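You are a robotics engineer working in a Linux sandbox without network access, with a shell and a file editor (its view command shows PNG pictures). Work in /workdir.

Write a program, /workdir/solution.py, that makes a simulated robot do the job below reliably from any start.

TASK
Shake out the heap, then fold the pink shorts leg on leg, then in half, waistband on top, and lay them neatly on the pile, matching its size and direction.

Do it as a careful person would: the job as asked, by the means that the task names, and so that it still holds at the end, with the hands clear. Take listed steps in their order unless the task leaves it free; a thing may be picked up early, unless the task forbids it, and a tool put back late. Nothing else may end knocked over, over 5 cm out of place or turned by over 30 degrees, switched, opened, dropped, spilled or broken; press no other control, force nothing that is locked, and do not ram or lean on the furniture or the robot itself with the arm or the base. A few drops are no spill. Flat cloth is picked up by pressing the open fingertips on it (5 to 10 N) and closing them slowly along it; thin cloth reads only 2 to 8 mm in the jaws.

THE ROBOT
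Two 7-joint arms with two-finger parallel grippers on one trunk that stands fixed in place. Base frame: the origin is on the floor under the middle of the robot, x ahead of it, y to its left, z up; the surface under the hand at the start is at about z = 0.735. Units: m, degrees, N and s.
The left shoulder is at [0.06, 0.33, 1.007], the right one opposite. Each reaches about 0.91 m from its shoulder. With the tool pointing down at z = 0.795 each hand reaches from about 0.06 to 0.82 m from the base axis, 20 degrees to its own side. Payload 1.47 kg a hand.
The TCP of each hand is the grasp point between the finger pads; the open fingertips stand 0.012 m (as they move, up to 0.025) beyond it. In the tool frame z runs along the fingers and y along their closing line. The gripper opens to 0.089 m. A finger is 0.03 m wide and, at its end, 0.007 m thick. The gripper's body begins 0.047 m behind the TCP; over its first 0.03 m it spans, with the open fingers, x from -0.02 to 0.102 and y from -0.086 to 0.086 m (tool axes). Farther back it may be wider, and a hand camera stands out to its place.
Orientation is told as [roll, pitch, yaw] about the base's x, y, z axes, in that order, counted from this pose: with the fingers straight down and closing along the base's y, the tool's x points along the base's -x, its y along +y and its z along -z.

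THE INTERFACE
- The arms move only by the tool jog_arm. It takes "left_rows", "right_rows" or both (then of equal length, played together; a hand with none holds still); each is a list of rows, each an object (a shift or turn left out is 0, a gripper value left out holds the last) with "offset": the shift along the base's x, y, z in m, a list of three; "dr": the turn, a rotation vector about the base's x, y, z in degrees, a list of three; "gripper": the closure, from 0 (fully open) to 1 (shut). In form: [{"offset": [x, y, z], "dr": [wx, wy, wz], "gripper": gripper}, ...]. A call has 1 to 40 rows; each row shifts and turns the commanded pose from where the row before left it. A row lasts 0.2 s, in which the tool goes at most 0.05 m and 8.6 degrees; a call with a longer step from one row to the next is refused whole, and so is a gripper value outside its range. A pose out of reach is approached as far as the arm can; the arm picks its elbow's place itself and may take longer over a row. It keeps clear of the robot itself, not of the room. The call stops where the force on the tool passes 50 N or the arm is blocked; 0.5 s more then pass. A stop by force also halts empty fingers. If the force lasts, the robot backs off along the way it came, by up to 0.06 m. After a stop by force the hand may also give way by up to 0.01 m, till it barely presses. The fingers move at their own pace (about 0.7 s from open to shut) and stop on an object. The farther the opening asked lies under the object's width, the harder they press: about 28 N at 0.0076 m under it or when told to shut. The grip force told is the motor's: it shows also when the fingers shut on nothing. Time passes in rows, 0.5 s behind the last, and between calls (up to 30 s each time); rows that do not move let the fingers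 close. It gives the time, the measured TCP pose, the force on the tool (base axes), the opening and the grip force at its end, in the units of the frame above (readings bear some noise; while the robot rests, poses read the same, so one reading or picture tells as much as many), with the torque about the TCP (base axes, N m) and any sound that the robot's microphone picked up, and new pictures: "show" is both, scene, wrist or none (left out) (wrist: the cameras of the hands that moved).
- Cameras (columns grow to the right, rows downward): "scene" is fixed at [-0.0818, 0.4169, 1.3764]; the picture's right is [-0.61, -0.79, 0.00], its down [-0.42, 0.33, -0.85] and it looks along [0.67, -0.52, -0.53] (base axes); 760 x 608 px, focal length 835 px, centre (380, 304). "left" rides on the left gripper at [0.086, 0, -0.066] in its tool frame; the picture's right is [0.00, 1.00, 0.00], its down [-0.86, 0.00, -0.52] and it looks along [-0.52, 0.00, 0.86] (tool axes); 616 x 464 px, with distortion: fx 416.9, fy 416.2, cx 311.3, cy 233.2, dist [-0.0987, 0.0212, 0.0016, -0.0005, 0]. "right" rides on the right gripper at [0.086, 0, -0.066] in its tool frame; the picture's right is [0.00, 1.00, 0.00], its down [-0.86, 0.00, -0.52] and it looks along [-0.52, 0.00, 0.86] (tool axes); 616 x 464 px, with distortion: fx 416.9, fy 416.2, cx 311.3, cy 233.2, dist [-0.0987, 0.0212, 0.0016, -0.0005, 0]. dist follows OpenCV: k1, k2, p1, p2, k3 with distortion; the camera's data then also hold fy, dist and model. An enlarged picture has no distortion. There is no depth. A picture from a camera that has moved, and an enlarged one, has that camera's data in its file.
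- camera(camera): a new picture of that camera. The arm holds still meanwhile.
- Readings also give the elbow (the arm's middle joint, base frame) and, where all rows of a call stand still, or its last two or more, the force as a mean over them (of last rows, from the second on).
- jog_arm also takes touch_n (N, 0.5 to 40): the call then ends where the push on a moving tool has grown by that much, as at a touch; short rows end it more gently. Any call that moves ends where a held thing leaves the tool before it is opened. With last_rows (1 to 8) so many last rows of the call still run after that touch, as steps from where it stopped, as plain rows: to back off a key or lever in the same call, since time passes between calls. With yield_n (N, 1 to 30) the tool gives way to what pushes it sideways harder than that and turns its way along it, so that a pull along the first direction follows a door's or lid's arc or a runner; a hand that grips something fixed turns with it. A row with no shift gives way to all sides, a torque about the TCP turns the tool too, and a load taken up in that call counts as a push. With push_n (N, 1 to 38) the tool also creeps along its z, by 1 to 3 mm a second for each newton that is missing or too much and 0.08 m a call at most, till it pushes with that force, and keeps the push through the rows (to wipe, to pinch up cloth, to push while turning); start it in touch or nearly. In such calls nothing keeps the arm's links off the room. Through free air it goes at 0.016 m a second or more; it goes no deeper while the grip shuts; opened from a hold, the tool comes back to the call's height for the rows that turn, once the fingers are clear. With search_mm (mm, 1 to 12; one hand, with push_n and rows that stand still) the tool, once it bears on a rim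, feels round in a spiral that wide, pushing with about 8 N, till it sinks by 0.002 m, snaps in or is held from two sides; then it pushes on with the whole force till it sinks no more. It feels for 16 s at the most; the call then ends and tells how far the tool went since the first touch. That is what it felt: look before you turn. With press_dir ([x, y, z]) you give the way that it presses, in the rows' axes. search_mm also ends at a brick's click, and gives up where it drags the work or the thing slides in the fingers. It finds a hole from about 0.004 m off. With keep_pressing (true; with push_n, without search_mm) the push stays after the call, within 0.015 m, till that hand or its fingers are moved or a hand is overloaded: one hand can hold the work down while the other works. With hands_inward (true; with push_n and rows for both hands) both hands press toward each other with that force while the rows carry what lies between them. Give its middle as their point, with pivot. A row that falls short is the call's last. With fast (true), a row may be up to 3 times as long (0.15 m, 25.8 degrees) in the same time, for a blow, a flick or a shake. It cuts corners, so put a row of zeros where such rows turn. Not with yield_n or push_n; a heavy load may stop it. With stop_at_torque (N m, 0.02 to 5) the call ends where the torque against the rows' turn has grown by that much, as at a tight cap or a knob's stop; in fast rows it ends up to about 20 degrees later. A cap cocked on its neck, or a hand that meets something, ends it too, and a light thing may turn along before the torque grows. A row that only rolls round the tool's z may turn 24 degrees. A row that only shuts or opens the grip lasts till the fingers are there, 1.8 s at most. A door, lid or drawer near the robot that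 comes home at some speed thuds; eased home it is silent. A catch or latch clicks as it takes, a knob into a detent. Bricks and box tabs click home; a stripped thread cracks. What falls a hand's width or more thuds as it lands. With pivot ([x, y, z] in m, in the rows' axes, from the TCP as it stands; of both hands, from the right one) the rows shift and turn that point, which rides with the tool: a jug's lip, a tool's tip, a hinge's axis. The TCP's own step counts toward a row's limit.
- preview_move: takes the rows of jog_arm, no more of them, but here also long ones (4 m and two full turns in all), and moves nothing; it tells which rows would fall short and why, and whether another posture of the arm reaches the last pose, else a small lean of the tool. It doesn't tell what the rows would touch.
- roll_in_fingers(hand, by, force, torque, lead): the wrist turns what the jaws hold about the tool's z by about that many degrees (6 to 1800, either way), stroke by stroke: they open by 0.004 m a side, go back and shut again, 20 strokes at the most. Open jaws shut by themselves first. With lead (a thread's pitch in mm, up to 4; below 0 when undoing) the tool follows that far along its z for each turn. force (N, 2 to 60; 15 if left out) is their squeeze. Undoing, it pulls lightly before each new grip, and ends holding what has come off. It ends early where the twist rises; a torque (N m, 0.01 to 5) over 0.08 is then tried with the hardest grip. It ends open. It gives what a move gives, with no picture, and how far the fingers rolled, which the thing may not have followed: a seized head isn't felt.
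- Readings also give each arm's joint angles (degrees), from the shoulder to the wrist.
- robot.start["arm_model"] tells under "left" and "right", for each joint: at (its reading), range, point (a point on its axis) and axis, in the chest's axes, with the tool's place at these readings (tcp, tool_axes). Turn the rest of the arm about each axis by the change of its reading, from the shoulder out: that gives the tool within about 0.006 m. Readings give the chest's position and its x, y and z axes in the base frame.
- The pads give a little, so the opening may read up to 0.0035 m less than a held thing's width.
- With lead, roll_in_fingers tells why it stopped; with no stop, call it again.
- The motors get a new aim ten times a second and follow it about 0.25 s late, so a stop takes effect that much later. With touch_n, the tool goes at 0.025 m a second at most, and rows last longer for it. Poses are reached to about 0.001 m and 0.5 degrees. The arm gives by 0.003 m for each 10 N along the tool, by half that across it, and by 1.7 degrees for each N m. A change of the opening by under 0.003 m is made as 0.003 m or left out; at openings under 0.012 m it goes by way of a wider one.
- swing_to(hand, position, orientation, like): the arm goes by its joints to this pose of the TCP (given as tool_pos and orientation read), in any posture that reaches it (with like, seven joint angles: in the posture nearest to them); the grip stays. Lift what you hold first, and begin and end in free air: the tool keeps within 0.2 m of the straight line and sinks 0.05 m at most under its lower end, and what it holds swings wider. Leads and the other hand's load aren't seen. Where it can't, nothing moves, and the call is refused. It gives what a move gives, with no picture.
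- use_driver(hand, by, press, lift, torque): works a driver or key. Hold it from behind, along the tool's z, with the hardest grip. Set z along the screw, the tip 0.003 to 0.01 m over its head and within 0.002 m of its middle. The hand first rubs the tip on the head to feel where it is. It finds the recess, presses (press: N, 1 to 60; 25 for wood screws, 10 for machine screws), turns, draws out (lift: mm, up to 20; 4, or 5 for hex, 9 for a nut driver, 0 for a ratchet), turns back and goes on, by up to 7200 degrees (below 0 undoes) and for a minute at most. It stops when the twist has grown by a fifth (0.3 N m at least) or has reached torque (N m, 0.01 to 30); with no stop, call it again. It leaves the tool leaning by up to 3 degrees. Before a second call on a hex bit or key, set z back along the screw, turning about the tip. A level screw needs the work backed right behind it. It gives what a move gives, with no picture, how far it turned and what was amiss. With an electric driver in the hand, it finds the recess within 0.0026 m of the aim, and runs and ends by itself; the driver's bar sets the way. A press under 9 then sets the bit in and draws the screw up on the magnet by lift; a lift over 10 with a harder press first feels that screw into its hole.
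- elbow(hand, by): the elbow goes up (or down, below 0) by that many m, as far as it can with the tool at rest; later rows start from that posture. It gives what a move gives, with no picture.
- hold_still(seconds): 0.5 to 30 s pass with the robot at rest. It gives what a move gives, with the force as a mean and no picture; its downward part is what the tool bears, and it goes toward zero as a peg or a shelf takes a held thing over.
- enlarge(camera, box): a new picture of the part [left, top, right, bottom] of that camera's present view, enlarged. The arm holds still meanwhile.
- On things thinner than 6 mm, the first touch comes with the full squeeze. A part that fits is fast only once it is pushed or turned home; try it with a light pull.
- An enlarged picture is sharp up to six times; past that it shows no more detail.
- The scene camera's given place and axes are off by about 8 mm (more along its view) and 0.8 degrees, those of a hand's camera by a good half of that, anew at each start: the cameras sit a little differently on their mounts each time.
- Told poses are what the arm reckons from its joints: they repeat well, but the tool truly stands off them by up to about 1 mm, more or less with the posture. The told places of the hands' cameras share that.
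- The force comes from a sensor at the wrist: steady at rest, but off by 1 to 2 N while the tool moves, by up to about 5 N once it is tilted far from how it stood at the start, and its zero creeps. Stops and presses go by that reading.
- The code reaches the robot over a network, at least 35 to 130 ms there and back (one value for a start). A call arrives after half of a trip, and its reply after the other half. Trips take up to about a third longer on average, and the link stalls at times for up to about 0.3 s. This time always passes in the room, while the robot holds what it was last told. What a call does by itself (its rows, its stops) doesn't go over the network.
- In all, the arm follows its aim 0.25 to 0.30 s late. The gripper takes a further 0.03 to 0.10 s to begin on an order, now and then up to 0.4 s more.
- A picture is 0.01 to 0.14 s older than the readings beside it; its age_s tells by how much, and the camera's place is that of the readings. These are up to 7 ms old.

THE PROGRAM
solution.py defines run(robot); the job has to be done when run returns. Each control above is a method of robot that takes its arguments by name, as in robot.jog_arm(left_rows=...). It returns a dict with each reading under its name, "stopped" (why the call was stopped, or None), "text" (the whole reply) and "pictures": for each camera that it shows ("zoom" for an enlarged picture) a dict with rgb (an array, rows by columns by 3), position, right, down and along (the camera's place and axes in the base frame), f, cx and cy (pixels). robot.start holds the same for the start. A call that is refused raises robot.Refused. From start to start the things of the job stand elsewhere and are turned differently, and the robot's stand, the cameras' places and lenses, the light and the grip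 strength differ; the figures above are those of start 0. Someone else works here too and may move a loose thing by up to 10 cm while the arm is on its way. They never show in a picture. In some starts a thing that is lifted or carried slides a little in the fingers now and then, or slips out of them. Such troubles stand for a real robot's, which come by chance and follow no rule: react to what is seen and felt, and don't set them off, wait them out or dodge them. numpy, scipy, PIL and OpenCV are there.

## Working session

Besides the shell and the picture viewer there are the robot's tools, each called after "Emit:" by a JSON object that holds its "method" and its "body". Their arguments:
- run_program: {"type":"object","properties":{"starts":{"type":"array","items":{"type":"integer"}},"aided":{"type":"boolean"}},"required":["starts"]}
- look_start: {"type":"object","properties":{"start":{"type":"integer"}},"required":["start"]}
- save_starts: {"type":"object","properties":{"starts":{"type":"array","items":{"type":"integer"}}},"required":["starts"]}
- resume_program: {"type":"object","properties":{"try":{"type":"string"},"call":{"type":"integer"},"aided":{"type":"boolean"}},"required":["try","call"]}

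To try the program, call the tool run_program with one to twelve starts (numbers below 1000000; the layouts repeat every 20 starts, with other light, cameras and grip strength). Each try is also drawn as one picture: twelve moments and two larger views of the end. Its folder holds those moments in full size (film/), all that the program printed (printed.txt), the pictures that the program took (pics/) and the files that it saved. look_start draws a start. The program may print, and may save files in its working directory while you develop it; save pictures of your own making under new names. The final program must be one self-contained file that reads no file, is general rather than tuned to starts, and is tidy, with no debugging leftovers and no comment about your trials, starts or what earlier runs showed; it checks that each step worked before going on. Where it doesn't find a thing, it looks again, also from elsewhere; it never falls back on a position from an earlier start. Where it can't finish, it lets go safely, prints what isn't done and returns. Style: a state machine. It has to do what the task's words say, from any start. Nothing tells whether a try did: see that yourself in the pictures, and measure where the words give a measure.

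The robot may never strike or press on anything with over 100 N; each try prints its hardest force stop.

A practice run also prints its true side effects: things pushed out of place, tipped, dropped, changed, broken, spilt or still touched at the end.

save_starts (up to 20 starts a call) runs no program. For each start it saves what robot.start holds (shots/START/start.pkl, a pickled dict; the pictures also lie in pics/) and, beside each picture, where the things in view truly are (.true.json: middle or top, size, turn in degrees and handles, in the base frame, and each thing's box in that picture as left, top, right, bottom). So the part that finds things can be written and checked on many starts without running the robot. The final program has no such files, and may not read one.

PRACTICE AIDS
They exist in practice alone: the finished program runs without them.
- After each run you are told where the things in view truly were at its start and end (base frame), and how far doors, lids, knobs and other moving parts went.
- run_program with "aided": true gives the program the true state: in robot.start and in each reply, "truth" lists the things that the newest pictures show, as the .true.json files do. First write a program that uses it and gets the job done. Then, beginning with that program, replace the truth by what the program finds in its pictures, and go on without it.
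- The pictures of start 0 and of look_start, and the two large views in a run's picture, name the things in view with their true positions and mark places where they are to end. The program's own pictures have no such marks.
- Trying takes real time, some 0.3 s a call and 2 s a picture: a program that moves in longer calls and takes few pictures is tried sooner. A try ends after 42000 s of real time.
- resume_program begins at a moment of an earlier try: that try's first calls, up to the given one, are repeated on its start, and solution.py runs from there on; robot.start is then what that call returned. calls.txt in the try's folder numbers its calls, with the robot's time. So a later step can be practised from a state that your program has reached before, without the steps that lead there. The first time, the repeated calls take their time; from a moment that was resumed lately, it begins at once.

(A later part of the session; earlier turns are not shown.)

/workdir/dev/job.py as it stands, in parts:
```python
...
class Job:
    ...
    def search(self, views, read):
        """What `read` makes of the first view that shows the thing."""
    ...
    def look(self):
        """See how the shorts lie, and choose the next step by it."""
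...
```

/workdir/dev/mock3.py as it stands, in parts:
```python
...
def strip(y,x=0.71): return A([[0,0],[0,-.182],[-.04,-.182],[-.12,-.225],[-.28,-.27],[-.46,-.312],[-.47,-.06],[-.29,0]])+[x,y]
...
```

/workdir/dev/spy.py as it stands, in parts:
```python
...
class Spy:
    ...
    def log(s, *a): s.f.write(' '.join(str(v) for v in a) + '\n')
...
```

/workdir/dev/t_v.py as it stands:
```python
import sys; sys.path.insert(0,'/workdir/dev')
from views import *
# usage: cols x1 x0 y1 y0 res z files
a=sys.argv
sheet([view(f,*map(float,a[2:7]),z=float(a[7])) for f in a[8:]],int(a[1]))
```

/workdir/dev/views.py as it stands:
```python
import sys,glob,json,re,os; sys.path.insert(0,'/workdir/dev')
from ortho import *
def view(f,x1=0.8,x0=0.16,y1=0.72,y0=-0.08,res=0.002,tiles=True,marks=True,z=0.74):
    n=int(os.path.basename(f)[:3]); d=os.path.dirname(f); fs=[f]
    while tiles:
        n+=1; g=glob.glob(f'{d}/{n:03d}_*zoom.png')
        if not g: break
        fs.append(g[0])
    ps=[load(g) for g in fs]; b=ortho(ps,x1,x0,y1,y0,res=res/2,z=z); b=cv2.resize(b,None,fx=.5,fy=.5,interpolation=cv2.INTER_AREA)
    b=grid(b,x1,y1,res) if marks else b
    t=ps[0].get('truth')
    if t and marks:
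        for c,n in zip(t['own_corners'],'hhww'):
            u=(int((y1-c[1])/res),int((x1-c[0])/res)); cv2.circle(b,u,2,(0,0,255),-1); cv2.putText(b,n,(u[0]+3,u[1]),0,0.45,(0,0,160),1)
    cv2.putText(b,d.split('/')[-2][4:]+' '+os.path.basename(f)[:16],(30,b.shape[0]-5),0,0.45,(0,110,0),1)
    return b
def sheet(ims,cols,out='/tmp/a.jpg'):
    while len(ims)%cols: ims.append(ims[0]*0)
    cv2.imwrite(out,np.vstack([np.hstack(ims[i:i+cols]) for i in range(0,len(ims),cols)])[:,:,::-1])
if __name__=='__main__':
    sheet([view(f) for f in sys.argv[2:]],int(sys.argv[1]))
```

View /tmp/a.jpg

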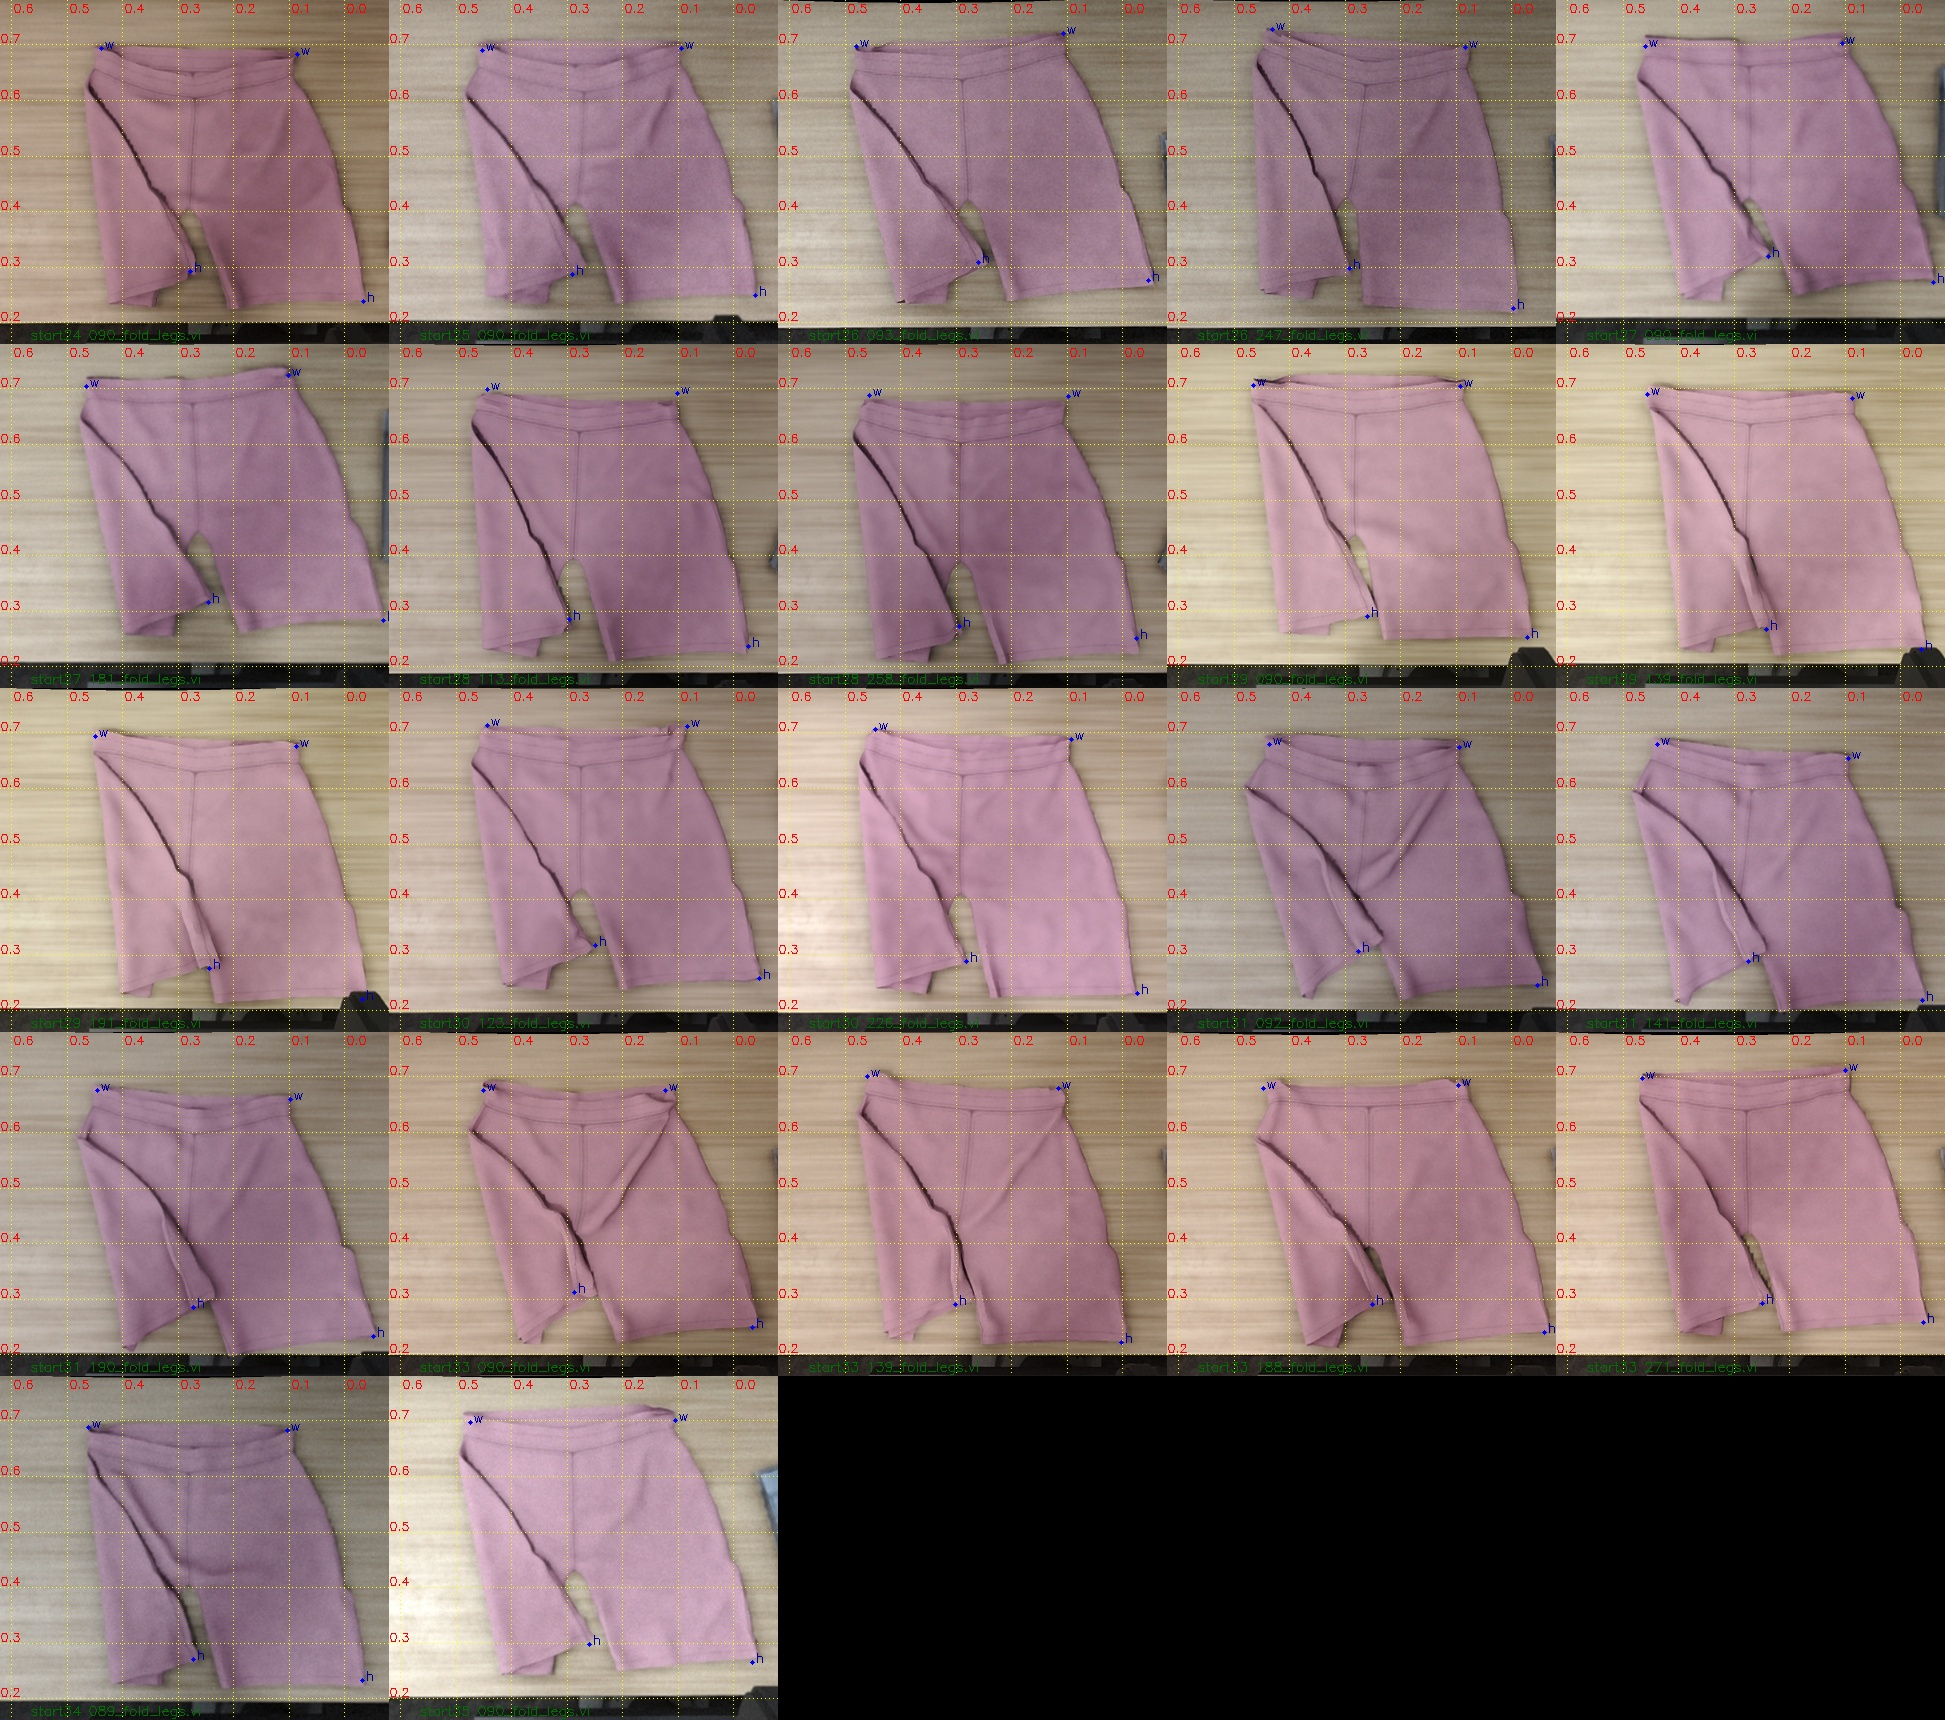

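```bash
cd /workdir; grep -c leant runs/012_start*/log.txt; grep -h "hardest press\|leant" runs/0*/log.txt | sort | uniq -c | sort -rn | head -20; grep -l "leant" runs/0*/log.txt; cat > /tmp/q.py <<'E'
import sys,re,ast
for f in sys.argv[2:]:
    L=open(f+'/log.txt').read().split('\n'); print('==',f)
    for i,l in enumerate(L):
        if l.startswith('#') and i+2<len(L) and L[i+2].startswith('    r'):
            k=L[i+2] if sys.argv[1]=='r' else L[i+1]
            m=re.search(r'(\[.*?\]) (\[.*?\]) w.* q (\[.*?\]) e (\[.*?\])',k); q=ast.literal_eval(m[3])
            if 'prev' in dir() and max(abs(a-b) for a,b in zip(q,prev))<4: continue
            prev=q; print(l.split(' t=')[0].ljust(45),[round(v,2) for v in ast.literal_eval(m[1])],m[2],q,m[4])
E
python3 /tmp/q.py r runs/012_start27 | head -60
```

```text
runs/012_start24/log.txt:0
runs/012_start25/log.txt:0
runs/012_start26/log.txt:0
runs/012_start27/log.txt:5
runs/012_start28/log.txt:3
runs/012_start29/log.txt:0
runs/012_start30/log.txt:4
runs/012_start31/log.txt:0
runs/012_start32/log.txt:49
runs/012_start33/log.txt:0
runs/012_start34/log.txt:0
runs/012_start35/log.txt:0
    159     ! hardest press of base, trunk or arm so far: 109 N
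     88     ! hardest press of base, trunk or arm so far: 60 N
     66     ! hardest press of base, trunk or arm so far: 64 N
     59     ! hardest press of base, trunk or arm so far: 65 N
      3     ! the right forearm leant on something, up to 65 N
      3     ! the right forearm leant on something, up to 12 N
      2     ! the right forearm leant on something, up to 8 N
      2     ! the right forearm leant on something, up to 73 N
      2     ! the right forearm leant on something, up to 67 N
      2     ! the right forearm leant on something, up to 64 N
      2     ! the right forearm leant on something, up to 56 N
      2     ! the right forearm leant on something, up to 50 N
      2     ! the right forearm leant on something, up to 48 N
      2     ! the right forearm leant on something, up to 46 N
      2     ! the right forearm leant on something, up to 40 N
      2     ! the right forearm leant on something, up to 21 N
      2     ! the right forearm leant on something, up to 10 N
      1     ! the right forearm leant on something, up to 97 N
      1     ! the right forearm leant on something, up to 81 N
      1     ! the right forearm leant on something, up to 74 N
runs/012_start27/log.txt
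runs/012_start28/log.txt
runs/012_start30/log.txt
runs/012_start32/log.txt
== runs/012_start27
#2 unwind                                     [0.42, -0.14, 1.05] [-90, 0, 0] [22, -14, 4, 118, 1, 75, -63] [0.04, -0.34, 1.3]
#4 find_pile.view                             [0.34, -0.1, 1.36] [-180, 31, 0] [5, -25, 28, 79, -4, 96, 32] [-0.02, -0.31, 1.29]
#6 look.view                                  [0.42, -0.14, 1.05] [-180, 0, 0] [6, -14, 18, 117, 4, 76, 23] [0.03, -0.32, 1.3]
#33 take_tail.view                            [0.32, 0.07, 1.15] [-182, 31, 8] [9, -25, 46, 113, -4, 60, 60] [-0.04, -0.31, 1.29]
#35 take_tail.pinch                           [0.3, 0.16, 0.77] [-185, 0, 0] [26, 39, 41, 108, -35, 46, 92] [0.24, -0.2, 1.21]
#36 take_tail.pinch                           [0.3, 0.18, 0.76] [-185, 0, 0] [30, 42, 39, 104, -36, 46, 93] [0.24, -0.19, 1.2]
#38 shake_and_lay.carry                       [0.34, 0.05, 1.27] [-179, 3, 4] [10, 12, 56, 56, -12, 110, 59] [0.14, -0.27, 1.29]
#44 shake_and_lay.carry                       [0.68, 0.05, 0.78] [-179, 16, 0] [15, 59, 29, 67, -44, 50, 54] [0.32, -0.23, 1.12]
#47 take_tail.release                         [0.7, 0.02, 0.87] [-179, 16, 0] [11, 53, 33, 62, -40, 60, 47] [0.31, -0.25, 1.14]
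#49 look.view                                 [0.42, -0.14, 1.05] [-180, 0, 0] [-22, -20, 42, 117, 13, 77, 15] [0.01, -0.27, 1.3]
#55 take_waist.pinch                          [0.35, 0.25, 0.77] [-94, 0, 0] [32, 59, 47, 76, -45, 63, 0] [0.27, -0.15, 1.12]
#58 shake_and_lay.carry                       [0.34, 0.13, 1.26] [-89, 9, 13] [11, 18, 68, 58, -22, 97, -22] [0.16, -0.26, 1.28]
#62 shake_and_lay.carry                       [0.32, 0.1, 1.29] [-88, 7, 12] [9, 16, 69, 54, -19, 104, -23] [0.15, -0.27, 1.28]
#64 shake_and_lay.carry                       [0.68, 0.1, 0.78] [-88, 17, 1] [19, 68, 36, 54, -51, 55, -33] [0.32, -0.2, 1.08]
#67 take_waist.release                        [0.73, 0.1, 0.87] [-88, 25, 6] [17, 63, 39, 51, -53, 54, -36] [0.32, -0.21, 1.1]
#69 look.view                                 [0.42, -0.14, 1.05] [-180, 0, 0] [-24, -21, 44, 117, 14, 77, 14] [0.01, -0.27, 1.29]
#75 spread_legs.pinch                         [0.28, -0.02, 0.77] [-166, 0, 0] [-59, -16, 117, 146, 29, 29, 18] [0.05, -0.22, 1.28]
#76 spread_legs.pinch                         [0.28, -0.0, 0.76] [-166, 0, 0] [-62, -19, 122, 143, 34, 30, 16] [0.04, -0.2, 1.27]
#78 spread_legs.carry                         [0.29, -0.05, 0.77] [-166, 0, 0] [-58, -14, 113, 149, 28, 28, 15] [0.05, -0.23, 1.29]
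#81 spread_legs.release                       [0.29, -0.07, 0.88] [-166, 0, 0] [-9, -27, 57, 147, 29, 52, 11] [-0.04, -0.27, 1.28]
#83 hand_over                                 [0.36, -0.05, 0.9] [-180, 0, 0] [-27, -16, 68, 134, 19, 53, 27] [0.02, -0.26, 1.29]
#90 fold_legs.view                            [0.42, -0.14, 1.05] [-180, 0, 0] [-26, -21, 45, 117, 15, 78, 13] [0.01, -0.26, 1.29]
#92 fold_legs.pinch                           [0.34, 0.25, 0.77] [-154, 0, 0] [34, 58, 45, 77, -43, 61, 60] [0.26, -0.15, 1.13]
#93 fold_legs.pinch                           [0.33, 0.27, 0.76] [-154, 0, 0] [38, 60, 43, 73, -43, 62, 61] [0.25, -0.13, 1.12]
#95 fold_legs.turn_over                       [0.29, -0.04, 0.77] [-160, -1, 0] [-15, 15, 62, 147, -27, 29, 52] [0.17, -0.31, 1.28]
#98 fold_legs.release                         [0.29, -0.07, 0.88] [-160, 0, 0] [-74, 29, 123, 147, -30, 53, 52] [0.13, -0.43, 1.28]
#100 check_strip                              [0.34, -0.1, 0.96] [-168, 0, 0] [-79, 34, 126, 136, -29, 68, 51] [0.13, -0.46, 1.27]
#106 let_go.withdraw                          [0.37, -0.11, 0.99] [-172, 1, 0] [-85, 30, 129, 130, -24, 71, 48] [0.11, -0.45, 1.28]
#108 look.view                                [0.42, -0.14, 1.05] [-180, 0, 0] [-85, 27, 125, 116, -22, 80, 47] [0.11, -0.43, 1.28]
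#113 look.untwist swing_to                    [0.42, -0.14, 1.05] [-180, 0, 0] [23, -14, 3, 118, 0, 76, 27] [0.04, -0.34, 1.3]
#124 take_tail.view                           [0.32, 0.07, 1.15] [-182, 31, 8] [27, -18, 33, 112, -14, 61, 68] [-0.0, -0.33, 1.3]
#126 take_tail.pinch                          [0.38, 0.11, 0.77] [-198, 0, 0] [32, 33, 23, 109, -19, 41, 84] [0.22, -0.2, 1.23]
#127 take_tail.pinch                          [0.39, 0.13, 0.76] [-197, 0, 0] [34, 36, 22, 104, -20, 42, 85] [0.22, -0.19, 1.21]
#129 shake_and_lay.carry                      [0.34, 0.05, 1.26] [-199, 3, 4] [29, 9, 30, 57, -5, 109, 76] [0.13, -0.26, 1.29]
#135 shake_and_lay.carry                      [0.68, 0.05, 0.78] [-199, 15, 0] [25, 56, 12, 67, -24, 45, 65] [0.3, -0.2, 1.12]
#138 take_tail.release                        [0.71, 0.02, 0.88] [-199, 15, 0] [22, 50, 13, 62, -21, 56, 59] [0.29, -0.22, 1.15]
#140 look.view                                [0.42, -0.14, 1.05] [-180, 0, 0] [4, -15, 20, 117, 5, 76, 23] [0.03, -0.31, 1.3]
#146 take_waist.pinch                         [0.35, 0.24, 0.77] [-97, 0, 0] [40, 51, 31, 80, -29, 56, -3] [0.24, -0.14, 1.15]
#149 shake_and_lay.carry                      [0.34, 0.13, 1.26] [-100, 8, 13] [28, 14, 41, 56, -11, 97, -16] [0.14, -0.25, 1.28]
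#153 shake_and_lay.carry                      [0.32, 0.1, 1.29] [-100, 8, 14] [25, 8, 40, 58, -7, 99, -17] [0.12, -0.26, 1.29]
#155 shake_and_lay.carry                      [0.68, 0.11, 0.78] [-99, 17, 1] [27, 65, 20, 54, -35, 51, -26] [0.31, -0.18, 1.08]
#158 take_waist.release                       [0.73, 0.11, 0.88] [-99, 27, 8] [24, 58, 20, 54, -35, 45, -28] [0.3, -0.2, 1.12]
#160 look.view                                [0.42, -0.14, 1.05] [-180, 0, 0] [4, -15, 20, 118, 5, 75, 23] [0.03, -0.31, 1.3]
#166 spread_legs.pinch                        [0.29, -0.02, 0.77] [-164, 0, 0] [15, 8, 36, 146, -10, 26, 44] [0.14, -0.28, 1.29]
#167 spread_legs.pinch                        [0.29, -0.01, 0.76] [-164, 0, 0] [19, 12, 33, 144, -15, 26, 50] [0.15, -0.27, 1.28]
#169 spread_legs.carry                        [0.3, -0.05, 0.77] [-164, 0, 0] [12, 6, 34, 150, -8, 24, 39] [0.13, -0.28, 1.29]
#172 spread_legs.release                      [0.3, -0.08, 0.88] [-164, 0, 0] [13, -17, 32, 148, 12, 47, 20] [0.01, -0.31, 1.3]
#174 hand_over                                [0.36, -0.05, 0.9] [-180, 0, 0] [7, -7, 35, 135, 5, 51, 38] [0.06, -0.3, 1.3]
#181 fold_legs.view                           [0.42, -0.14, 1.05] [-180, 0, 0] [1, -15, 23, 118, 6, 76, 22] [0.03, -0.31, 1.3]
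#183 fold_legs.pinch                          [0.33, 0.25, 0.77] [-153, 0, 0] [42, 52, 31, 78, -30, 57, 53] [0.23, -0.13, 1.15]
#184 fold_legs.pinch                          [0.33, 0.27, 0.76] [-153, 0, 0] [45, 55, 31, 74, -30, 57, 54] [0.23, -0.12, 1.14]
#186 fold_legs.turn_over                      [0.3, -0.05, 0.77] [-160, 0, 0] [11, 7, 36, 148, -10, 26, 37] [0.13, -0.28, 1.29]
#189 fold_legs.release                        [0.3, -0.08, 0.88] [-160, 0, 0] [11, -19, 33, 148, 13, 48, 14] [0.0, -0.31, 1.3]
#191 check_strip                              [0.42, -0.14, 1.05] [-180, 0, 0] [0, -15, 23, 118, 6, 76, 21] [0.03, -0.31, 1.3]
#193 check_strip.view                         [0.34, -0.1, 1.36] [-180, 31, 0] [0, -26, 30, 80, -2, 95, 30] [-0.03, -0.3, 1.29]
#197 fold_in_half.pinch                       [0.47, -0.01, 0.77] [-87, 0, 0] [12, 30, 26, 115, -21, 39, -40] [0.24, -0.27, 1.24]
#200 fold_in_half.carry                       [0.48, -0.01, 1.06] [-87, 10, 0] [7, 3, 33, 99, -8, 70, -49] [0.11, -0.29, 1.3]
#202 fold_in_half.carry                       [0.66, -0.33, 1.06] [-91, 42, -1] [-8, 0, 8, 121, -2, 16, -86] [0.11, -0.33, 1.3]
#204 fold_in_half.carry                       [0.43, -0.33, 0.84] [-91, 5, 0] [-6, -8, 6, 151, 1, 32, -90] [0.07, -0.32, 1.3]
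```

```bash
cd /workdir; cat dev/t_h.py; python3 dev/t_h.py 'spread_legs|hand_over|fold_legs.view' runs/012_start24 runs/012_start29 runs/012_start31 runs/012_start33 runs/012_start35 | cut -c1-200
```

```text
import sys,glob,json,os,re,numpy as np
np.set_printoptions(precision=3,suppress=True,linewidth=200)
for d in sys.argv[2:]:
    print('==',d); last=None
    for f in sorted(glob.glob(d+'/my/*.json')):
        b=os.path.basename(f)
        if not re.search(sys.argv[1],b) or b[:3]==last or 'zoom' in b: continue
        last=b[:3]; j=json.load(open(f)); t=j['truth']; c=np.array(t['own_corners'])
        H=j['hands']; fm=lambda v:' '.join('%4d'%round(1000*x) for x in v)
        print('%-28s'%b[:28],'L',fm(H['left'][:3]),'w%2d'%round(H['left'][6]*1000),'R',fm(H['right'][:3]),'w%2d'%round(H['right'][6]*1000),'|',' | '.join(fm(p-[0,0,.735]) for p in c),'|n',fm(t['neck'][:2]),'top',round(1000*(t['top_z']-.735)))
== runs/012_start24
076_spread_legs.pinch_left.j L  252  544  762 w 3 R  244   17  762 w 4 |  247  547    2 |  224   13    7 |  692   76   19 |  701  444   14 |n  707  267 top 26
081_spread_legs.release_righ L  267  584  768 w 3 R  256  -48  876 w40 |  262  587    8 |  238  -35    7 |  681   85   19 |  693  438   13 |n  695  268 top 33
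085_hand_over.turn_over_left L  300  283  777 w 3 R  360  -50  900 w40 |  290  282   19 |  238  -35    7 |  681   84   19 |  692  438   13 |n  695  268 top 37
088_hand_over.release_left.j L  300  257  876 w40 R  359  -50  900 w40 |  292  277   10 |  238  -35    7 |  681   84   19 |  692  438   13 |n  695  268 top 25
090_fold_legs.view_left.json L  316  330 1384 w89 R  421 -140 1050 w89 |  292  277   10 |  238  -35    7 |  681   84   19 |  692  438   13 |n  695  268 top 25
== runs/012_start29
076_spread_legs.pinch_left.j L  266  546  762 w 7 R  268   13  762 w 4 |  248  553   14 |  248    6   22 |  706   89   18 |  708  466   23 |n  721  280 top 29
081_spread_legs.release_righ L  279  577  767 w 3 R  279  -41  876 w40 |  260  583   19 |  252  -28   14 |  704   91   18 |  709  465   22 |n  720  280 top 34
085_hand_over.turn_over_left L  306  283  775 w 3 R  359  -50  899 w40 |  285  277   31 |  252  -28   14 |  704   91   18 |  705  464   25 |n  720  280 top 45
088_hand_over.release_left.j L  305  258  876 w40 R  359  -50  899 w40 |  290  260   10 |  252  -28   14 |  704   91   18 |  706  464   24 |n  720  280 top 31
090_fold_legs.view_left.json L  316  331 1384 w89 R  422 -140 1050 w89 |  290  260   10 |  252  -28   14 |  704   91   18 |  706  464   24 |n  720  280 top 31
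125_spread_legs.pinch_left.j L  264  531  766 w 4 R  248    1  762 w 6 |  232  541   12 |  227   -7   18 |  695   73   13 |  707  449   19 |n  702  264 top 34
130_spread_legs.release_righ L  268  568  767 w 4 R  258  -51  876 w40 |  238  580   11 |  230  -38   14 |  682   86   12 |  699  451   19 |n  690  272 top 34
134_hand_over.turn_over_left L  290  273  776 w 4 R  360  -50  900 w40 |  257  269   26 |  230  -38   14 |  682   86   11 |  690  454   25 |n  690  272 top 41
137_hand_over.release_left.j L  288  247  876 w40 R  360  -50  900 w40 |  267  241   23 |  230  -38   14 |  682   86   11 |  690  455   23 |n  690  273 top 31
139_fold_legs.view_left.json L  317  330 1384 w89 R  419 -140 1050 w89 |  267  241   23 |  230  -38   14 |  682   86   11 |  690  455   23 |n  690  273 top 31
177_spread_legs.pinch_left.j L  261  538  763 w10 R  256   10  762 w 2 |  235  553   12 |  212    0   15 |  688   75   13 |  703  450   12 |n  695  266 top 29
182_spread_legs.release_righ L  276  577  769 w 3 R  266  -43  877 w40 |  250  590   19 |  220  -32   14 |  675   86   13 |  695  447   13 |n  684  268 top 35
186_hand_over.turn_over_left L  297  279  774 w 3 R  359  -49  900 w40 |  267  274   29 |  220  -32   14 |  675   86   13 |  693  449   13 |n  684  269 top 44
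189_hand_over.release_left.j L  295  254  878 w40 R  359  -49  900 w40 |  275  243   18 |  220  -32   14 |  675   86   13 |  693  449   13 |n  684  269 top 26
191_fold_legs.view_left.json L  316  330 1383 w89 R  422 -140 1050 w88 |  275  243   18 |  220  -32   14 |  675   86   13 |  693  449   13 |n  684  269 top 26
== runs/012_start31
078_spread_legs.pinch_left.j L  238  496  767 w 4 R  257   -5  762 w 3 |  232  487    1 |  238   -9    4 |  704   74   17 |  694  446   12 |n  712  272 top 28
083_spread_legs.release_righ L  264  574  770 w 4 R  266  -82  876 w40 |  254  555    4 |  244  -46    8 |  672   94   16 |  680  433   10 |n  681  275 top 31
087_hand_over.turn_over_left L  308  269  775 w 4 R  360  -50  900 w40 |  300  285    6 |  244  -46    8 |  673   94   15 |  679  436   10 |n  681  275 top 46
090_hand_over.release_left.j L  307  244  877 w40 R  360  -50  900 w40 |  305  275   20 |  244  -46    8 |  673   94   15 |  679  436   10 |n  681  275 top 38
092_fold_legs.view_left.json L  316  330 1383 w89 R  421 -139 1050 w89 |  306  275   21 |  244  -46    8 |  673   94   15 |  679  436   10 |n  681  275 top 38
127_spread_legs.pinch_left.j L  247  514  764 w 4 R  236    6  762 w 2 |  235  515    1 |  212    1   14 |  690   71   12 |  699  447   15 |n  697  269 top 30
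132_spread_legs.release_righ L  269  586  769 w 4 R  244  -70  876 w40 |  256  587    1 |  218  -39    9 |  653   94   12 |  679  435   11 |n  662  274 top 34
136_hand_over.turn_over_left L  301  280  776 w 4 R  359  -49  900 w40 |  275  278    5 |  218  -39    9 |  653   94   12 |  679  438   12 |n  662  274 top 38
139_hand_over.release_left.j L  299  255  876 w40 R  359  -49  900 w40 |  287  273   17 |  218  -39    9 |  653   94   12 |  678  438   12 |n  662  274 top 36
141_fold_legs.view_left.json L  316  330 1384 w89 R  422 -140 1050 w89 |  287  273   17 |  218  -39    9 |  653   94   12 |  678  438   12 |n  662  274 top 36
176_spread_legs.pinch_left.j L  245  502  765 w 4 R  246   -4  762 w 4 |  236  498    1 |  225  -16   16 |  700   77   10 |  696  454   11 |n  698  274 top 30
181_spread_legs.release_righ L  263  576  770 w 4 R  256  -81  876 w40 |  244  563    1 |  232  -52    9 |  658   99   11 |  674  442   10 |n  659  279 top 35
185_hand_over.turn_over_left L  300  270  776 w 4 R  359  -50  899 w40 |  275  281   11 |  232  -52    9 |  658   98   10 |  674  444   11 |n  659  279 top 39
188_hand_over.release_left.j L  300  245  876 w40 R  359  -49  899 w40 |  284  272   19 |  232  -52    9 |  658   98   10 |  674  444   11 |n  659  279 top 36
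190_fold_legs.view_left.json L  316  330 1384 w89 R  421 -139 1051 w89 |  284  272   19 |  232  -52    9 |  658   98   10 |  674  444   11 |n  659  279 top 36
== runs/012_start33
076_spread_legs.pinch_left.j L  238  507  765 w 9 R  259    2  763 w 9 |  242   -7   14 |  241  509    1 |  685  454   23 |  695  106   10 |n  679  268 top 29
081_spread_legs.release_righ L  257  570  769 w 5 R  268  -49  876 w40 |  249  -35   14 |  261  578    5 |  676  449   23 |  674  123   11 |n  655  278 top 30
085_hand_over.turn_over_left L  305  275  776 w 4 R  359  -50  898 w40 |  249  -35   14 |  303  285   14 |  675  450   23 |  674  123   10 |n  656  277 top 38
088_hand_over.release_left.j L  304  250  876 w40 R  359  -50  898 w40 |  249  -35   14 |  311  286   16 |  675  450   23 |  674  123   10 |n  656  277 top 37
090_fold_legs.view_left.json L  316  330 1384 w89 R  421 -141 1051 w89 |  249  -35   14 |  311  286   16 |  675  450   23 |  674  123   10 |n  656  277 top 37
125_spread_legs.pinch_left.j L  262  548  763 w 5 R  228   43  762 w 6 |  208   39   12 |  244  554    1 |  710  459   27 |  693  104    7 |n  696  266 top 28
130_spread_legs.release_righ L  281  602  767 w 4 R  238  -15  876 w40 |  221    1   13 |  263  608    6 |  702  456   27 |  678  116   10 |n  681  273 top 32
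134_hand_over.turn_over_left L  301  307  775 w 4 R  359  -49  900 w40 |  221    1   13 |  279  302   16 |  700  458   27 |  679  116    9 |n  681  273 top 43
137_hand_over.release_left.j L  299  282  876 w40 R  359  -49  900 w40 |  221    1   13 |  290  301   19 |  700  458   27 |  679  116    9 |n  681  273 top 30
139_fold_legs.view_left.json L  315  330 1383 w89 R  421 -140 1050 w89 |  221    1   13 |  290  301   19 |  700  458   27 |  679  116    9 |n  681  273 top 30
174_spread_legs.pinch_left.j L  223  511  764 w 6 R  240   -4  762 w 6 |  221   -8   12 |  213  515    1 |  679  450    9 |  689   95   10 |n  690  266 top 28
179_spread_legs.release_righ L  242  548  770 w 4 R  256  -71  876 w40 |  239  -59   13 |  231  550    7 |  679  447   14 |  684   96   11 |n  684  265 top 34
183_hand_over.turn_over_left L  290  255  776 w 4 R  361  -50  900 w40 |  239  -59   13 |  280  252   13 |  679  447   14 |  684   96   11 |n  684  266 top 41
186_hand_over.release_left.j L  290  230  876 w40 R  361  -50  900 w40 |  239  -59   13 |  289  250   17 |  679  447   15 |  684   96   11 |n  684  265 top 32
188_fold_legs.view_left.json L  315  331 1383 w89 R  419 -140 1050 w89 |  239  -59   13 |  289  250   17 |  679  447   15 |  684   96   11 |n  684  265 top 32
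257_spread_legs.pinch_left.j L  249  541  762 w 4 R  264   -2  762 w 2 |  229  546    7 |  246   -7    5 |  714   96   13 |  700  465   18 |n  712  287 top 25
262_spread_legs.release_righ L  260  569  768 w 4 R  274  -50  876 w40 |  239  574   13 |  257  -41    7 |  711   99   13 |  699  463   17 |n  712  287 top 28
266_hand_over.turn_over_left L  308  274  775 w 4 R  358  -50  899 w40 |  285  268   23 |  257  -41    7 |  711   99   12 |  697  464   17 |n  712  287 top 38
269_hand_over.release_left.j L  308  250  876 w40 R  358  -50  899 w40 |  292  249   12 |  257  -41    7 |  711   99   12 |  697  464   17 |n  712  287 top 24
271_fold_legs.view_left.json L  316  330 1384 w89 R  421 -140 1050 w88 |  292  249   12 |  257  -41    7 |  711   99   12 |  697  464   17 |n  712  287 top 24
306_spread_legs.pinch_left.j L  256  552  763 w 4 R  227   21  762 w 3 |  237  558    8 |  205   16   12 |  688   90   11 |  706  452   16 |n  694  281 top 28
311_spread_legs.release_righ L  271  588  768 w 4 R  234  -32  876 w40 |  253  595   13 |  216  -20   13 |  679   98   13 |  701  447   16 |n  688  282 top 33
315_hand_over.turn_over_left L  294  291  775 w 4 R  359  -49  900 w40 |  271  287   25 |  216  -20   13 |  679   98   12 |  700  449   16 |n  688  282 top 43
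318_hand_over.release_left.j L  292  266  876 w40 R  359  -49  900 w40 |  280  267   16 |  216  -20   13 |  679   98   12 |  700  449   16 |n  688  282 top 25
== runs/012_start35
076_spread_legs.pinch_left.j L  250  545  762 w 7 R  280   10  763 w10 |  223  550   15 |  257   -2   13 |  706  101   16 |  697  473   14 |n  714  296 top 21
081_spread_legs.release_righ L  262  584  768 w 2 R  292  -46  875 w40 |  235  591   21 |  265  -34   12 |  700  105   16 |  696  472   14 |n  713  297 top 26
085_hand_over.turn_over_left L  319  286  774 w 2 R  361  -50  900 w40 |  291  277   31 |  265  -34   12 |  700  105   16 |  696  473   14 |n  713  297 top 34
088_hand_over.release_left.j L  319  260  876 w40 R  361  -50  900 w40 |  297  259    5 |  265  -34   12 |  700  105   16 |  696  473   14 |n  713  297 top 25
090_fold_legs.view_left.json L  315  330 1384 w89 R  420 -141 1050 w89 |  297  259    5 |  265  -34   12 |  700  105   16 |  696  473   14 |n  713  297 top 25
```

```bash
cd /workdir; python3 /tmp/q.py r runs/012_start32 | head -24; grep -n -m3 "leant" runs/012_start32/log.txt; grep -h -B4 -A4 "swing_to" runs/012_start*/log.txt | grep "^#" | cut -c1-100 | head -30; grep -h -A5 "swing_to" runs/012_start*/log.txt | grep "!" | sort | uniq -c;  grep -h -A5 " elbow t=" runs/01[12]_start*/log.txt | cut -c1-200 | head -20
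```

```text
== runs/012_start32
#2 unwind                                     [0.42, -0.14, 1.05] [-90, 0, 0] [22, -14, 4, 118, 1, 76, -63] [0.04, -0.33, 1.3]
#4 find_pile.view                             [0.34, -0.1, 1.36] [-180, 31, 0] [5, -24, 28, 79, -5, 96, 32] [-0.02, -0.31, 1.29]
#6 find_pile.view                             [0.33, -0.22, 1.33] [-180, 38, 0] [10, -45, 10, 105, -4, 83, 18] [-0.11, -0.35, 1.25]
#12 let_go.withdraw                           [0.42, -0.14, 1.05] [-180, 0, 0] [10, -14, 15, 117, 3, 76, 24] [0.03, -0.32, 1.3]
#14 find_pile.view                            [0.34, -0.1, 1.36] [-180, 31, 0] [9, -24, 26, 79, -7, 96, 34] [-0.02, -0.32, 1.29]
#16 find_pile.view                            [0.33, -0.22, 1.33] [-180, 38, 0] [13, -45, 9, 105, -7, 84, 21] [-0.11, -0.36, 1.25]
#22 let_go.withdraw                           [0.42, -0.14, 1.05] [-180, 0, 0] [14, -14, 12, 118, 3, 76, 25] [0.03, -0.33, 1.3]
#24 find_pile.view                            [0.34, -0.1, 1.36] [-180, 31, 0] [13, -23, 24, 79, -9, 96, 35] [-0.02, -0.33, 1.3]
#26 find_pile.view                            [0.33, -0.22, 1.34] [-180, 38, 0] [18, -44, 8, 104, -10, 85, 23] [-0.1, -0.38, 1.25]
#32 let_go.withdraw                           [0.42, -0.14, 1.05] [-180, 0, 0] [19, -14, 7, 117, 1, 76, 26] [0.04, -0.33, 1.3]
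#34 find_pile.view                            [0.34, -0.1, 1.36] [-180, 31, 0] [20, -22, 21, 80, -12, 97, 38] [-0.01, -0.34, 1.3]
#36 find_pile.view                            [0.33, -0.22, 1.33] [-180, 38, 0] [22, -44, 6, 104, -12, 85, 25] [-0.1, -0.39, 1.25]
#42 let_go.withdraw                           [0.42, -0.14, 1.05] [-180, 0, 0] [25, -14, 2, 118, 0, 75, 27] [0.04, -0.34, 1.3]
#44 find_pile.view                            [0.34, -0.1, 1.36] [-180, 31, 0] [24, -22, 18, 79, -13, 97, 39] [-0.0, -0.34, 1.3]
#46 find_pile.view                            [0.33, -0.22, 1.33] [-180, 38, 0] [27, -43, 4, 104, -16, 85, 28] [-0.09, -0.4, 1.25]
#52 let_go.withdraw                           [0.42, -0.14, 1.05] [-180, 0, 0] [30, -13, -2, 117, 0, 76, 28] [0.05, -0.34, 1.3]
#54 find_pile.view                            [0.34, -0.1, 1.36] [-180, 31, 0] [32, -20, 14, 79, -17, 98, 41] [0.01, -0.35, 1.3]
#56 find_pile.view                            [0.33, -0.22, 1.34] [-180, 38, 0] [32, -43, 3, 104, -18, 87, 31] [-0.08, -0.42, 1.26]
#62 let_go.withdraw                           [0.42, -0.14, 1.05] [-180, 0, 0] [36, -13, -7, 117, -2, 76, 29] [0.05, -0.35, 1.3]
#64 find_pile.view                            [0.34, -0.1, 1.36] [-180, 31, 0] [38, -20, 11, 79, -19, 99, 43] [0.01, -0.36, 1.3]
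#66 find_pile.view                            [0.33, -0.22, 1.33] [-180, 38, 0] [39, -43, 1, 103, -22, 89, 34] [-0.06, -0.43, 1.26]
#72 let_go.withdraw                           [0.42, -0.14, 1.05] [-180, 0, 0] [43, -14, -13, 117, -3, 76, 31] [0.05, -0.36, 1.3]
#74 find_pile.view                            [0.34, -0.1, 1.36] [-180, 31, 0] [45, -20, 7, 79, -21, 99, 44] [0.02, -0.36, 1.3]
215:    ! the right forearm leant on something, up to 7 N
244:    ! the right forearm leant on something, up to 65 N
273:    ! the right forearm leant on something, up to 74 N
#55 look.untwist  t=74.1 real=1428 
#56 look.untwist swing_to t=76.2 real=1434 
#113 look.untwist swing_to t=163.7 real=2777 
#95 look.untwist  t=137.6 real=2617 
#96 look.untwist swing_to t=141.1 real=2624 
#136 look.untwist swing_to t=193.7 real=3336 
#173 look.untwist  t=231.5 real=3852 
#174 look.untwist swing_to t=235.5 real=3864 
#252 look.untwist  t=337.6 real=5276 
#253 look.untwist swing_to t=339.8 real=5280 
#10 look.untwist  t=9.0 real=43 
#11 look.untwist swing_to t=11.6 real=52 
#144 look.untwist swing_to t=195.0 real=3196 
#54 look.untwist  t=82.7 real=1626 
#55 look.untwist swing_to t=85.8 real=1634 
#233 look.untwist  t=298.9 real=4794 
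#234 look.untwist swing_to t=301.1 real=4799 
      1     ! hardest press of base, trunk or arm so far: 60 N
      1     ! hardest press of base, trunk or arm so far: 64 N
      1     ! hardest press of base, trunk or arm so far: 65 N
```

```bash
cd /workdir; for s in 24 25 26 28 34 35; do python3 /tmp/q.py r runs/012_start$s | grep "0.42, -0.14, 1.05" | awk '{printf "%s:", $2; for(i=9;i<=11;i++) printf "%s", $i; printf "  "} END{print ""}'; done; echo; for s in 24 25 26 28 34 35; do python3 /tmp/q.py l runs/012_start$s | grep "0.32, 0.33, 1.38" | awk '{printf "%s:", $2; for(i=9;i<=11;i++) printf "%s", $i; printf "  "} END{print ""}'; done; python3 /tmp/q.py l runs/012_start24
```

```text
unwind:[67,-17,-34,  look.view:[49,-15,-19,  look.view:[28,-13,0,  look.view:[22,-13,4,  fold_legs.view:[20,-13,6,  check_strip:[19,-14,7,  
unwind:[31,-14,-2,  look.view:[14,-14,11,  look.view:[-13,-18,35,  look.view:[-7,-16,30,  fold_legs.view:[-13,-17,35,  check_strip:[-13,-17,35,  
unwind:[10,-14,15,  look.view:[-7,-16,30,  look.view:[-43,-30,57,  look.untwist:0][24,-14,  look.view:[20,-13,6,  fold_legs.view:[17,-14,9,  check_strip:[14,-14,11,  let_go.withdraw:[18,-14,7,  look.view:[-2,-15,26,  look.view:[3,-15,21,  look.view:[3,-15,21,  look.view:[8,-14,17,  fold_legs.view:[3,-15,21,  check_strip:[8,-14,17,  let_go.withdraw:[10,-14,15,  
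unwind:[24,-14,3,  look.view:[8,-14,17,  look.view:[-20,-19,40,  look.view:[-20,-19,41,  look.view:[-17,-18,38,  fold_legs.view:[-20,-18,41,  look.view:[-81,30,123,  look.untwist:0][24,-14,  take_tail:[23,-14,4,  let_go.withdraw:[22,-14,4,  look.view:[1,-15,23,  look.view:[3,-15,21,  fold_legs.view:[-4,-16,28,  check_strip:[-6,-16,30,  let_go.withdraw:[-2,-15,26,  
unwind:[33,-14,-4,  look.view:[18,-14,8,  look.view:[-2,-16,26,  look.view:[0,-15,24,  fold_legs.view:[-6,-16,29,  check_strip:[-6,-16,30,  
unwind:[44,-14,-14,  look.view:[29,-14,-1,  look.view:[9,-14,16,  look.view:[5,-15,19,  fold_legs.view:[1,-15,22,  check_strip:[1,-15,23,  

look.view:[-2,-38,0,  look.view:[-22,-38,5,  look.view:[5,-38,-1,  fold_legs.view:[31,-39,-7,  
look.view:[16,-38,-4,  shake_heap.view:[0,-38,0,  look.view:[1,-38,0,  look.view:[10,-38,-2,  
look.view:[10,-38,-2,  shake_heap.view:[-3,-38,0,  look.view:[-8,-38,2,  look.view:[13,-38,-3,  fold_legs.view:[46,-40,-10,  look.view:[11,-38,-3,  shake_heap.view:[-7,-38,2,  look.view:[-11,-38,2,  look.view:[21,-38,-5,  fold_legs.view:[46,-40,-10,  look.view:[0,-38,0,  
look.view:[25,-39,-6,  shake_heap.view:[11,-38,-2,  look.view:[110,43,-167,  fold_legs.view:[26,-38,-6,  shake_heap.view:[-5,-38,1,  look.view:[-9,-37,2,  look.view:[16,-38,-4,  fold_legs.view:[52,-41,-11,  
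look.view:[-1,-37,0,  shake_heap.view:[-15,-38,3,  look.view:[-17,-39,4,  look.view:[10,-38,-2,  fold_legs.view:[39,-39,-9,  
shake_heap.view:[2,-38,0,  look.view:[-2,-38,0,  look.view:[25,-38,-6,  fold_legs.view:[58,-41,-12,  
== runs/012_start24
#2 unwind                                     [0.42, 0.52, 1.05] [90, 0, 0] [8, -16, -30, 118, -8, 76, -110] [0.02, 0.36, 1.3]
#4 find_pile.view                             [0.42, 0.52, 1.05] [180, 0, 0] [-4, -15, -21, 117, -5, 76, -23] [0.03, 0.35, 1.3]
#6 look.view                                  [0.32, 0.33, 1.38] [180, 31, 0] [-2, -38, 0, 86, 1, 100, 0] [-0.08, 0.32, 1.27]
#10 shake_heap.pinch                          [0.64, 0.07, 0.77] [103, 0, 0] [15, 47, 11, 82, -10, 51, -46] [0.3, 0.25, 1.17]
#13 shake_heap.shake_and_trail                [0.37, 0.13, 1.47] [180, 35, -23] [7, -16, 13, 58, 11, 96, 27] [0.03, 0.32, 1.3]
#15 shake_heap.shake_and_trail                [0.37, 0.03, 1.49] [180, 35, -34] [9, -12, 22, 58, 12, 84, 38] [0.04, 0.31, 1.3]
#17 shake_heap.shake_and_trail                [0.37, 0.8, 0.79] [180, 0, 0] [-30, 35, -30, 104, 23, 46, -72] [0.23, 0.46, 1.22]
#20 shake_heap.release                        [0.37, 0.83, 0.89] [180, 0, 0] [-31, 30, -32, 93, 18, 61, -69] [0.2, 0.45, 1.24]
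#22 shake_heap.view                           [0.31, 0.33, 1.38] [180, 31, 0] [-15, -38, 4, 86, 8, 101, -7] [-0.08, 0.29, 1.27]
#24 take_tip.pinch                            [0.38, 0.25, 0.77] [180, 0, 0] [-19, -1, 33, 158, 2, 23, 12] [0.1, 0.31, 1.3]
#27 take_tip.shake_and_trail                  [0.37, 0.13, 1.48] [180, 35, -22] [-14, -17, 24, 55, 21, 99, 22] [0.03, 0.3, 1.3]
#29 take_tip.shake_and_trail                  [0.37, 0.03, 1.49] [180, 35, -34] [-15, -15, 36, 57, 24, 86, 33] [0.03, 0.29, 1.3]
#31 take_tip.shake_and_trail                  [0.37, 0.8, 0.79] [180, 0, 0] [-46, 31, -11, 105, 8, 43, -62] [0.19, 0.48, 1.23]
#38 shake_and_lay.carry                       [0.34, 0.66, 1.27] [176, 8, 14] [-34, -11, -10, 83, -6, 92, -50] [0.05, 0.33, 1.3]
#40 take_tail.shake_and_lay                   [0.34, 0.72, 1.27] [176, 8, 14] [-36, -2, -16, 73, -2, 93, -57] [0.08, 0.36, 1.3]
#42 shake_and_lay.carry                       [0.32, 0.71, 1.3] [177, 6, 9] [-39, 4, -19, 58, 1, 106, -60] [0.1, 0.39, 1.29]
#44 shake_and_lay.carry                       [0.68, 0.72, 0.77] [176, 14, 0] [-30, 59, -6, 61, 18, 48, -47] [0.3, 0.48, 1.11]
#47 take_tail.release                         [0.7, 0.76, 0.88] [176, 21, 4] [-33, 53, -5, 58, 17, 50, -48] [0.28, 0.48, 1.14]
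#49 look.view                                 [0.32, 0.33, 1.38] [180, 31, 0] [-22, -38, 5, 86, 12, 102, -11] [-0.07, 0.27, 1.27]
#55 take_waist.pinch                          [0.32, 0.54, 0.77] [92, 0, 0] [-1, 0, -37, 156, 0, 23, -126] [0.1, 0.36, 1.3]
#56 take_waist.pinch                          [0.34, 0.54, 0.76] [92, 0, 0] [0, 4, -34, 153, 7, 23, -129] [0.13, 0.36, 1.3]
#58 shake_and_lay.carry                       [0.34, 0.4, 1.27] [92, 0, 0] [7, -23, -13, 87, -6, 115, -95] [-0.01, 0.35, 1.3]
#60 take_waist.shake_and_lay                  [0.34, 0.49, 1.27] [92, 0, 0] [5, -18, -24, 82, -8, 115, -109] [0.01, 0.36, 1.3]
#62 shake_and_lay.carry                       [0.32, 0.45, 1.29] [92, 0, 0] [7, -21, -18, 79, -8, 120, -102] [0.0, 0.35, 1.3]
#64 shake_and_lay.carry                       [0.68, 0.45, 0.77] [92, 15, 0] [3, 38, -15, 102, 25, 27, -117] [0.28, 0.33, 1.21]
#67 take_waist.release                        [0.73, 0.45, 0.88] [92, 15, 0] [5, 37, -20, 85, 20, 45, -111] [0.28, 0.33, 1.21]
#69 look.view                                 [0.32, 0.33, 1.38] [180, 31, 0] [5, -38, -1, 86, -3, 100, 3] [-0.08, 0.35, 1.27]
#75 spread_legs.pinch                         [0.26, 0.56, 0.77] [167, 0, 0] [20, -17, -78, 161, -39, 28, -34] [0.0, 0.4, 1.29]
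#78 spread_legs.carry                         [0.27, 0.58, 0.77] [167, 0, 0] [34, -13, -91, 156, -32, 26, -40] [0.03, 0.41, 1.29]
#85 hand_over.turn_over                       [0.3, 0.28, 0.78] [199, -10, 0] [27, -12, -19, 165, -4, 36, 31] [0.05, 0.35, 1.3]
#88 hand_over.release                         [0.3, 0.26, 0.88] [199, -10, 0] [29, -30, -14, 158, -5, 60, 38] [-0.02, 0.39, 1.28]
#90 fold_legs.view                            [0.32, 0.33, 1.38] [180, 31, 0] [31, -39, -7, 85, -18, 103, 16] [-0.06, 0.41, 1.27]
#92 fold_legs.pinch                           [0.68, 0.44, 0.77] [179, 0, 0] [8, 46, -24, 86, 22, 51, -24] [0.31, 0.31, 1.17]
#95 fold_legs.turn_over                       [0.67, 0.1, 0.77] [179, 0, -1] [33, 50, -19, 78, 18, 54, 8] [0.28, 0.2, 1.16]
#98 fold_legs.release                         [0.67, 0.07, 0.88] [179, 0, 0] [35, 45, -19, 68, 14, 68, 14] [0.27, 0.2, 1.18]
#100 check_strip                              [0.5, 0.35, 0.98] [180, 0, 0] [29, -6, -30, 121, -3, 64, 0] [0.08, 0.35, 1.3]
#102 check_strip.view                         [0.42, 0.52, 1.05] [180, 0, 0] [21, -19, -42, 117, -13, 77, -16] [0.01, 0.39, 1.3]
#106 fold_in_half.pinch                       [0.44, 0.2, 0.77] [271, 0, 0] [23, 10, -4, 143, 1, 26, 108] [0.16, 0.29, 1.29]
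#109 fold_in_half.carry                       [0.44, 0.21, 1.07] [266, 10, 0] [21, -23, -1, 125, -4, 68, 107] [-0.0, 0.36, 1.3]
#111 fold_in_half.carry                       [0.6, -0.18, 1.06] [259, 42, -5] [44, 33, 8, 70, -42, 51, 148] [0.2, 0.18, 1.22]
#113 fold_in_half.carry                       [0.38, -0.16, 0.84] [260, 5, -1] [41, 28, 19, 103, -18, 47, 149] [0.19, 0.2, 1.24]
#115 fold_in_half.carry                       [0.35, -0.15, 0.81] [259, 0, 0] [38, 30, 23, 105, -15, 47, 148] [0.2, 0.2, 1.24]
#118 fold_in_half.release                     [0.31, -0.15, 0.92] [259, 0, 0] [38, 17, 26, 105, -8, 59, 147] [0.15, 0.23, 1.27]
#120 check_result                             [0.42, 0.2, 1.0] [230, 0, 0] [15, -17, 4, 129, 1, 68, 68] [0.02, 0.34, 1.3]
#122 check_result.view                        [0.42, 0.52, 1.05] [180, 0, 0] [7, -16, -30, 117, -8, 77, -20] [0.02, 0.36, 1.3]
```

```bash
cd /workdir; cat > /tmp/pre.py <<'E'
import sys,glob,re,os
# pictures of the last look before a state
state=sys.argv[1]
for d in sys.argv[2:]:
    last=None
    for l in open(d+'/log.txt'):
        m=re.match(r'#(\d+) look.view',l)
        if m: last=int(m[1])
        if l.strip()=='>> '+state and last: print(*glob.glob(f'{d}/my/{last:03d}_look.view_left.png'))
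E
python3 dev/t_v.py 5 0.78 0.16 0.62 -0.08 0.0018 0.742 $(python3 /tmp/pre.py spread_legs runs/012_start*)
```

```text
(no output)
```

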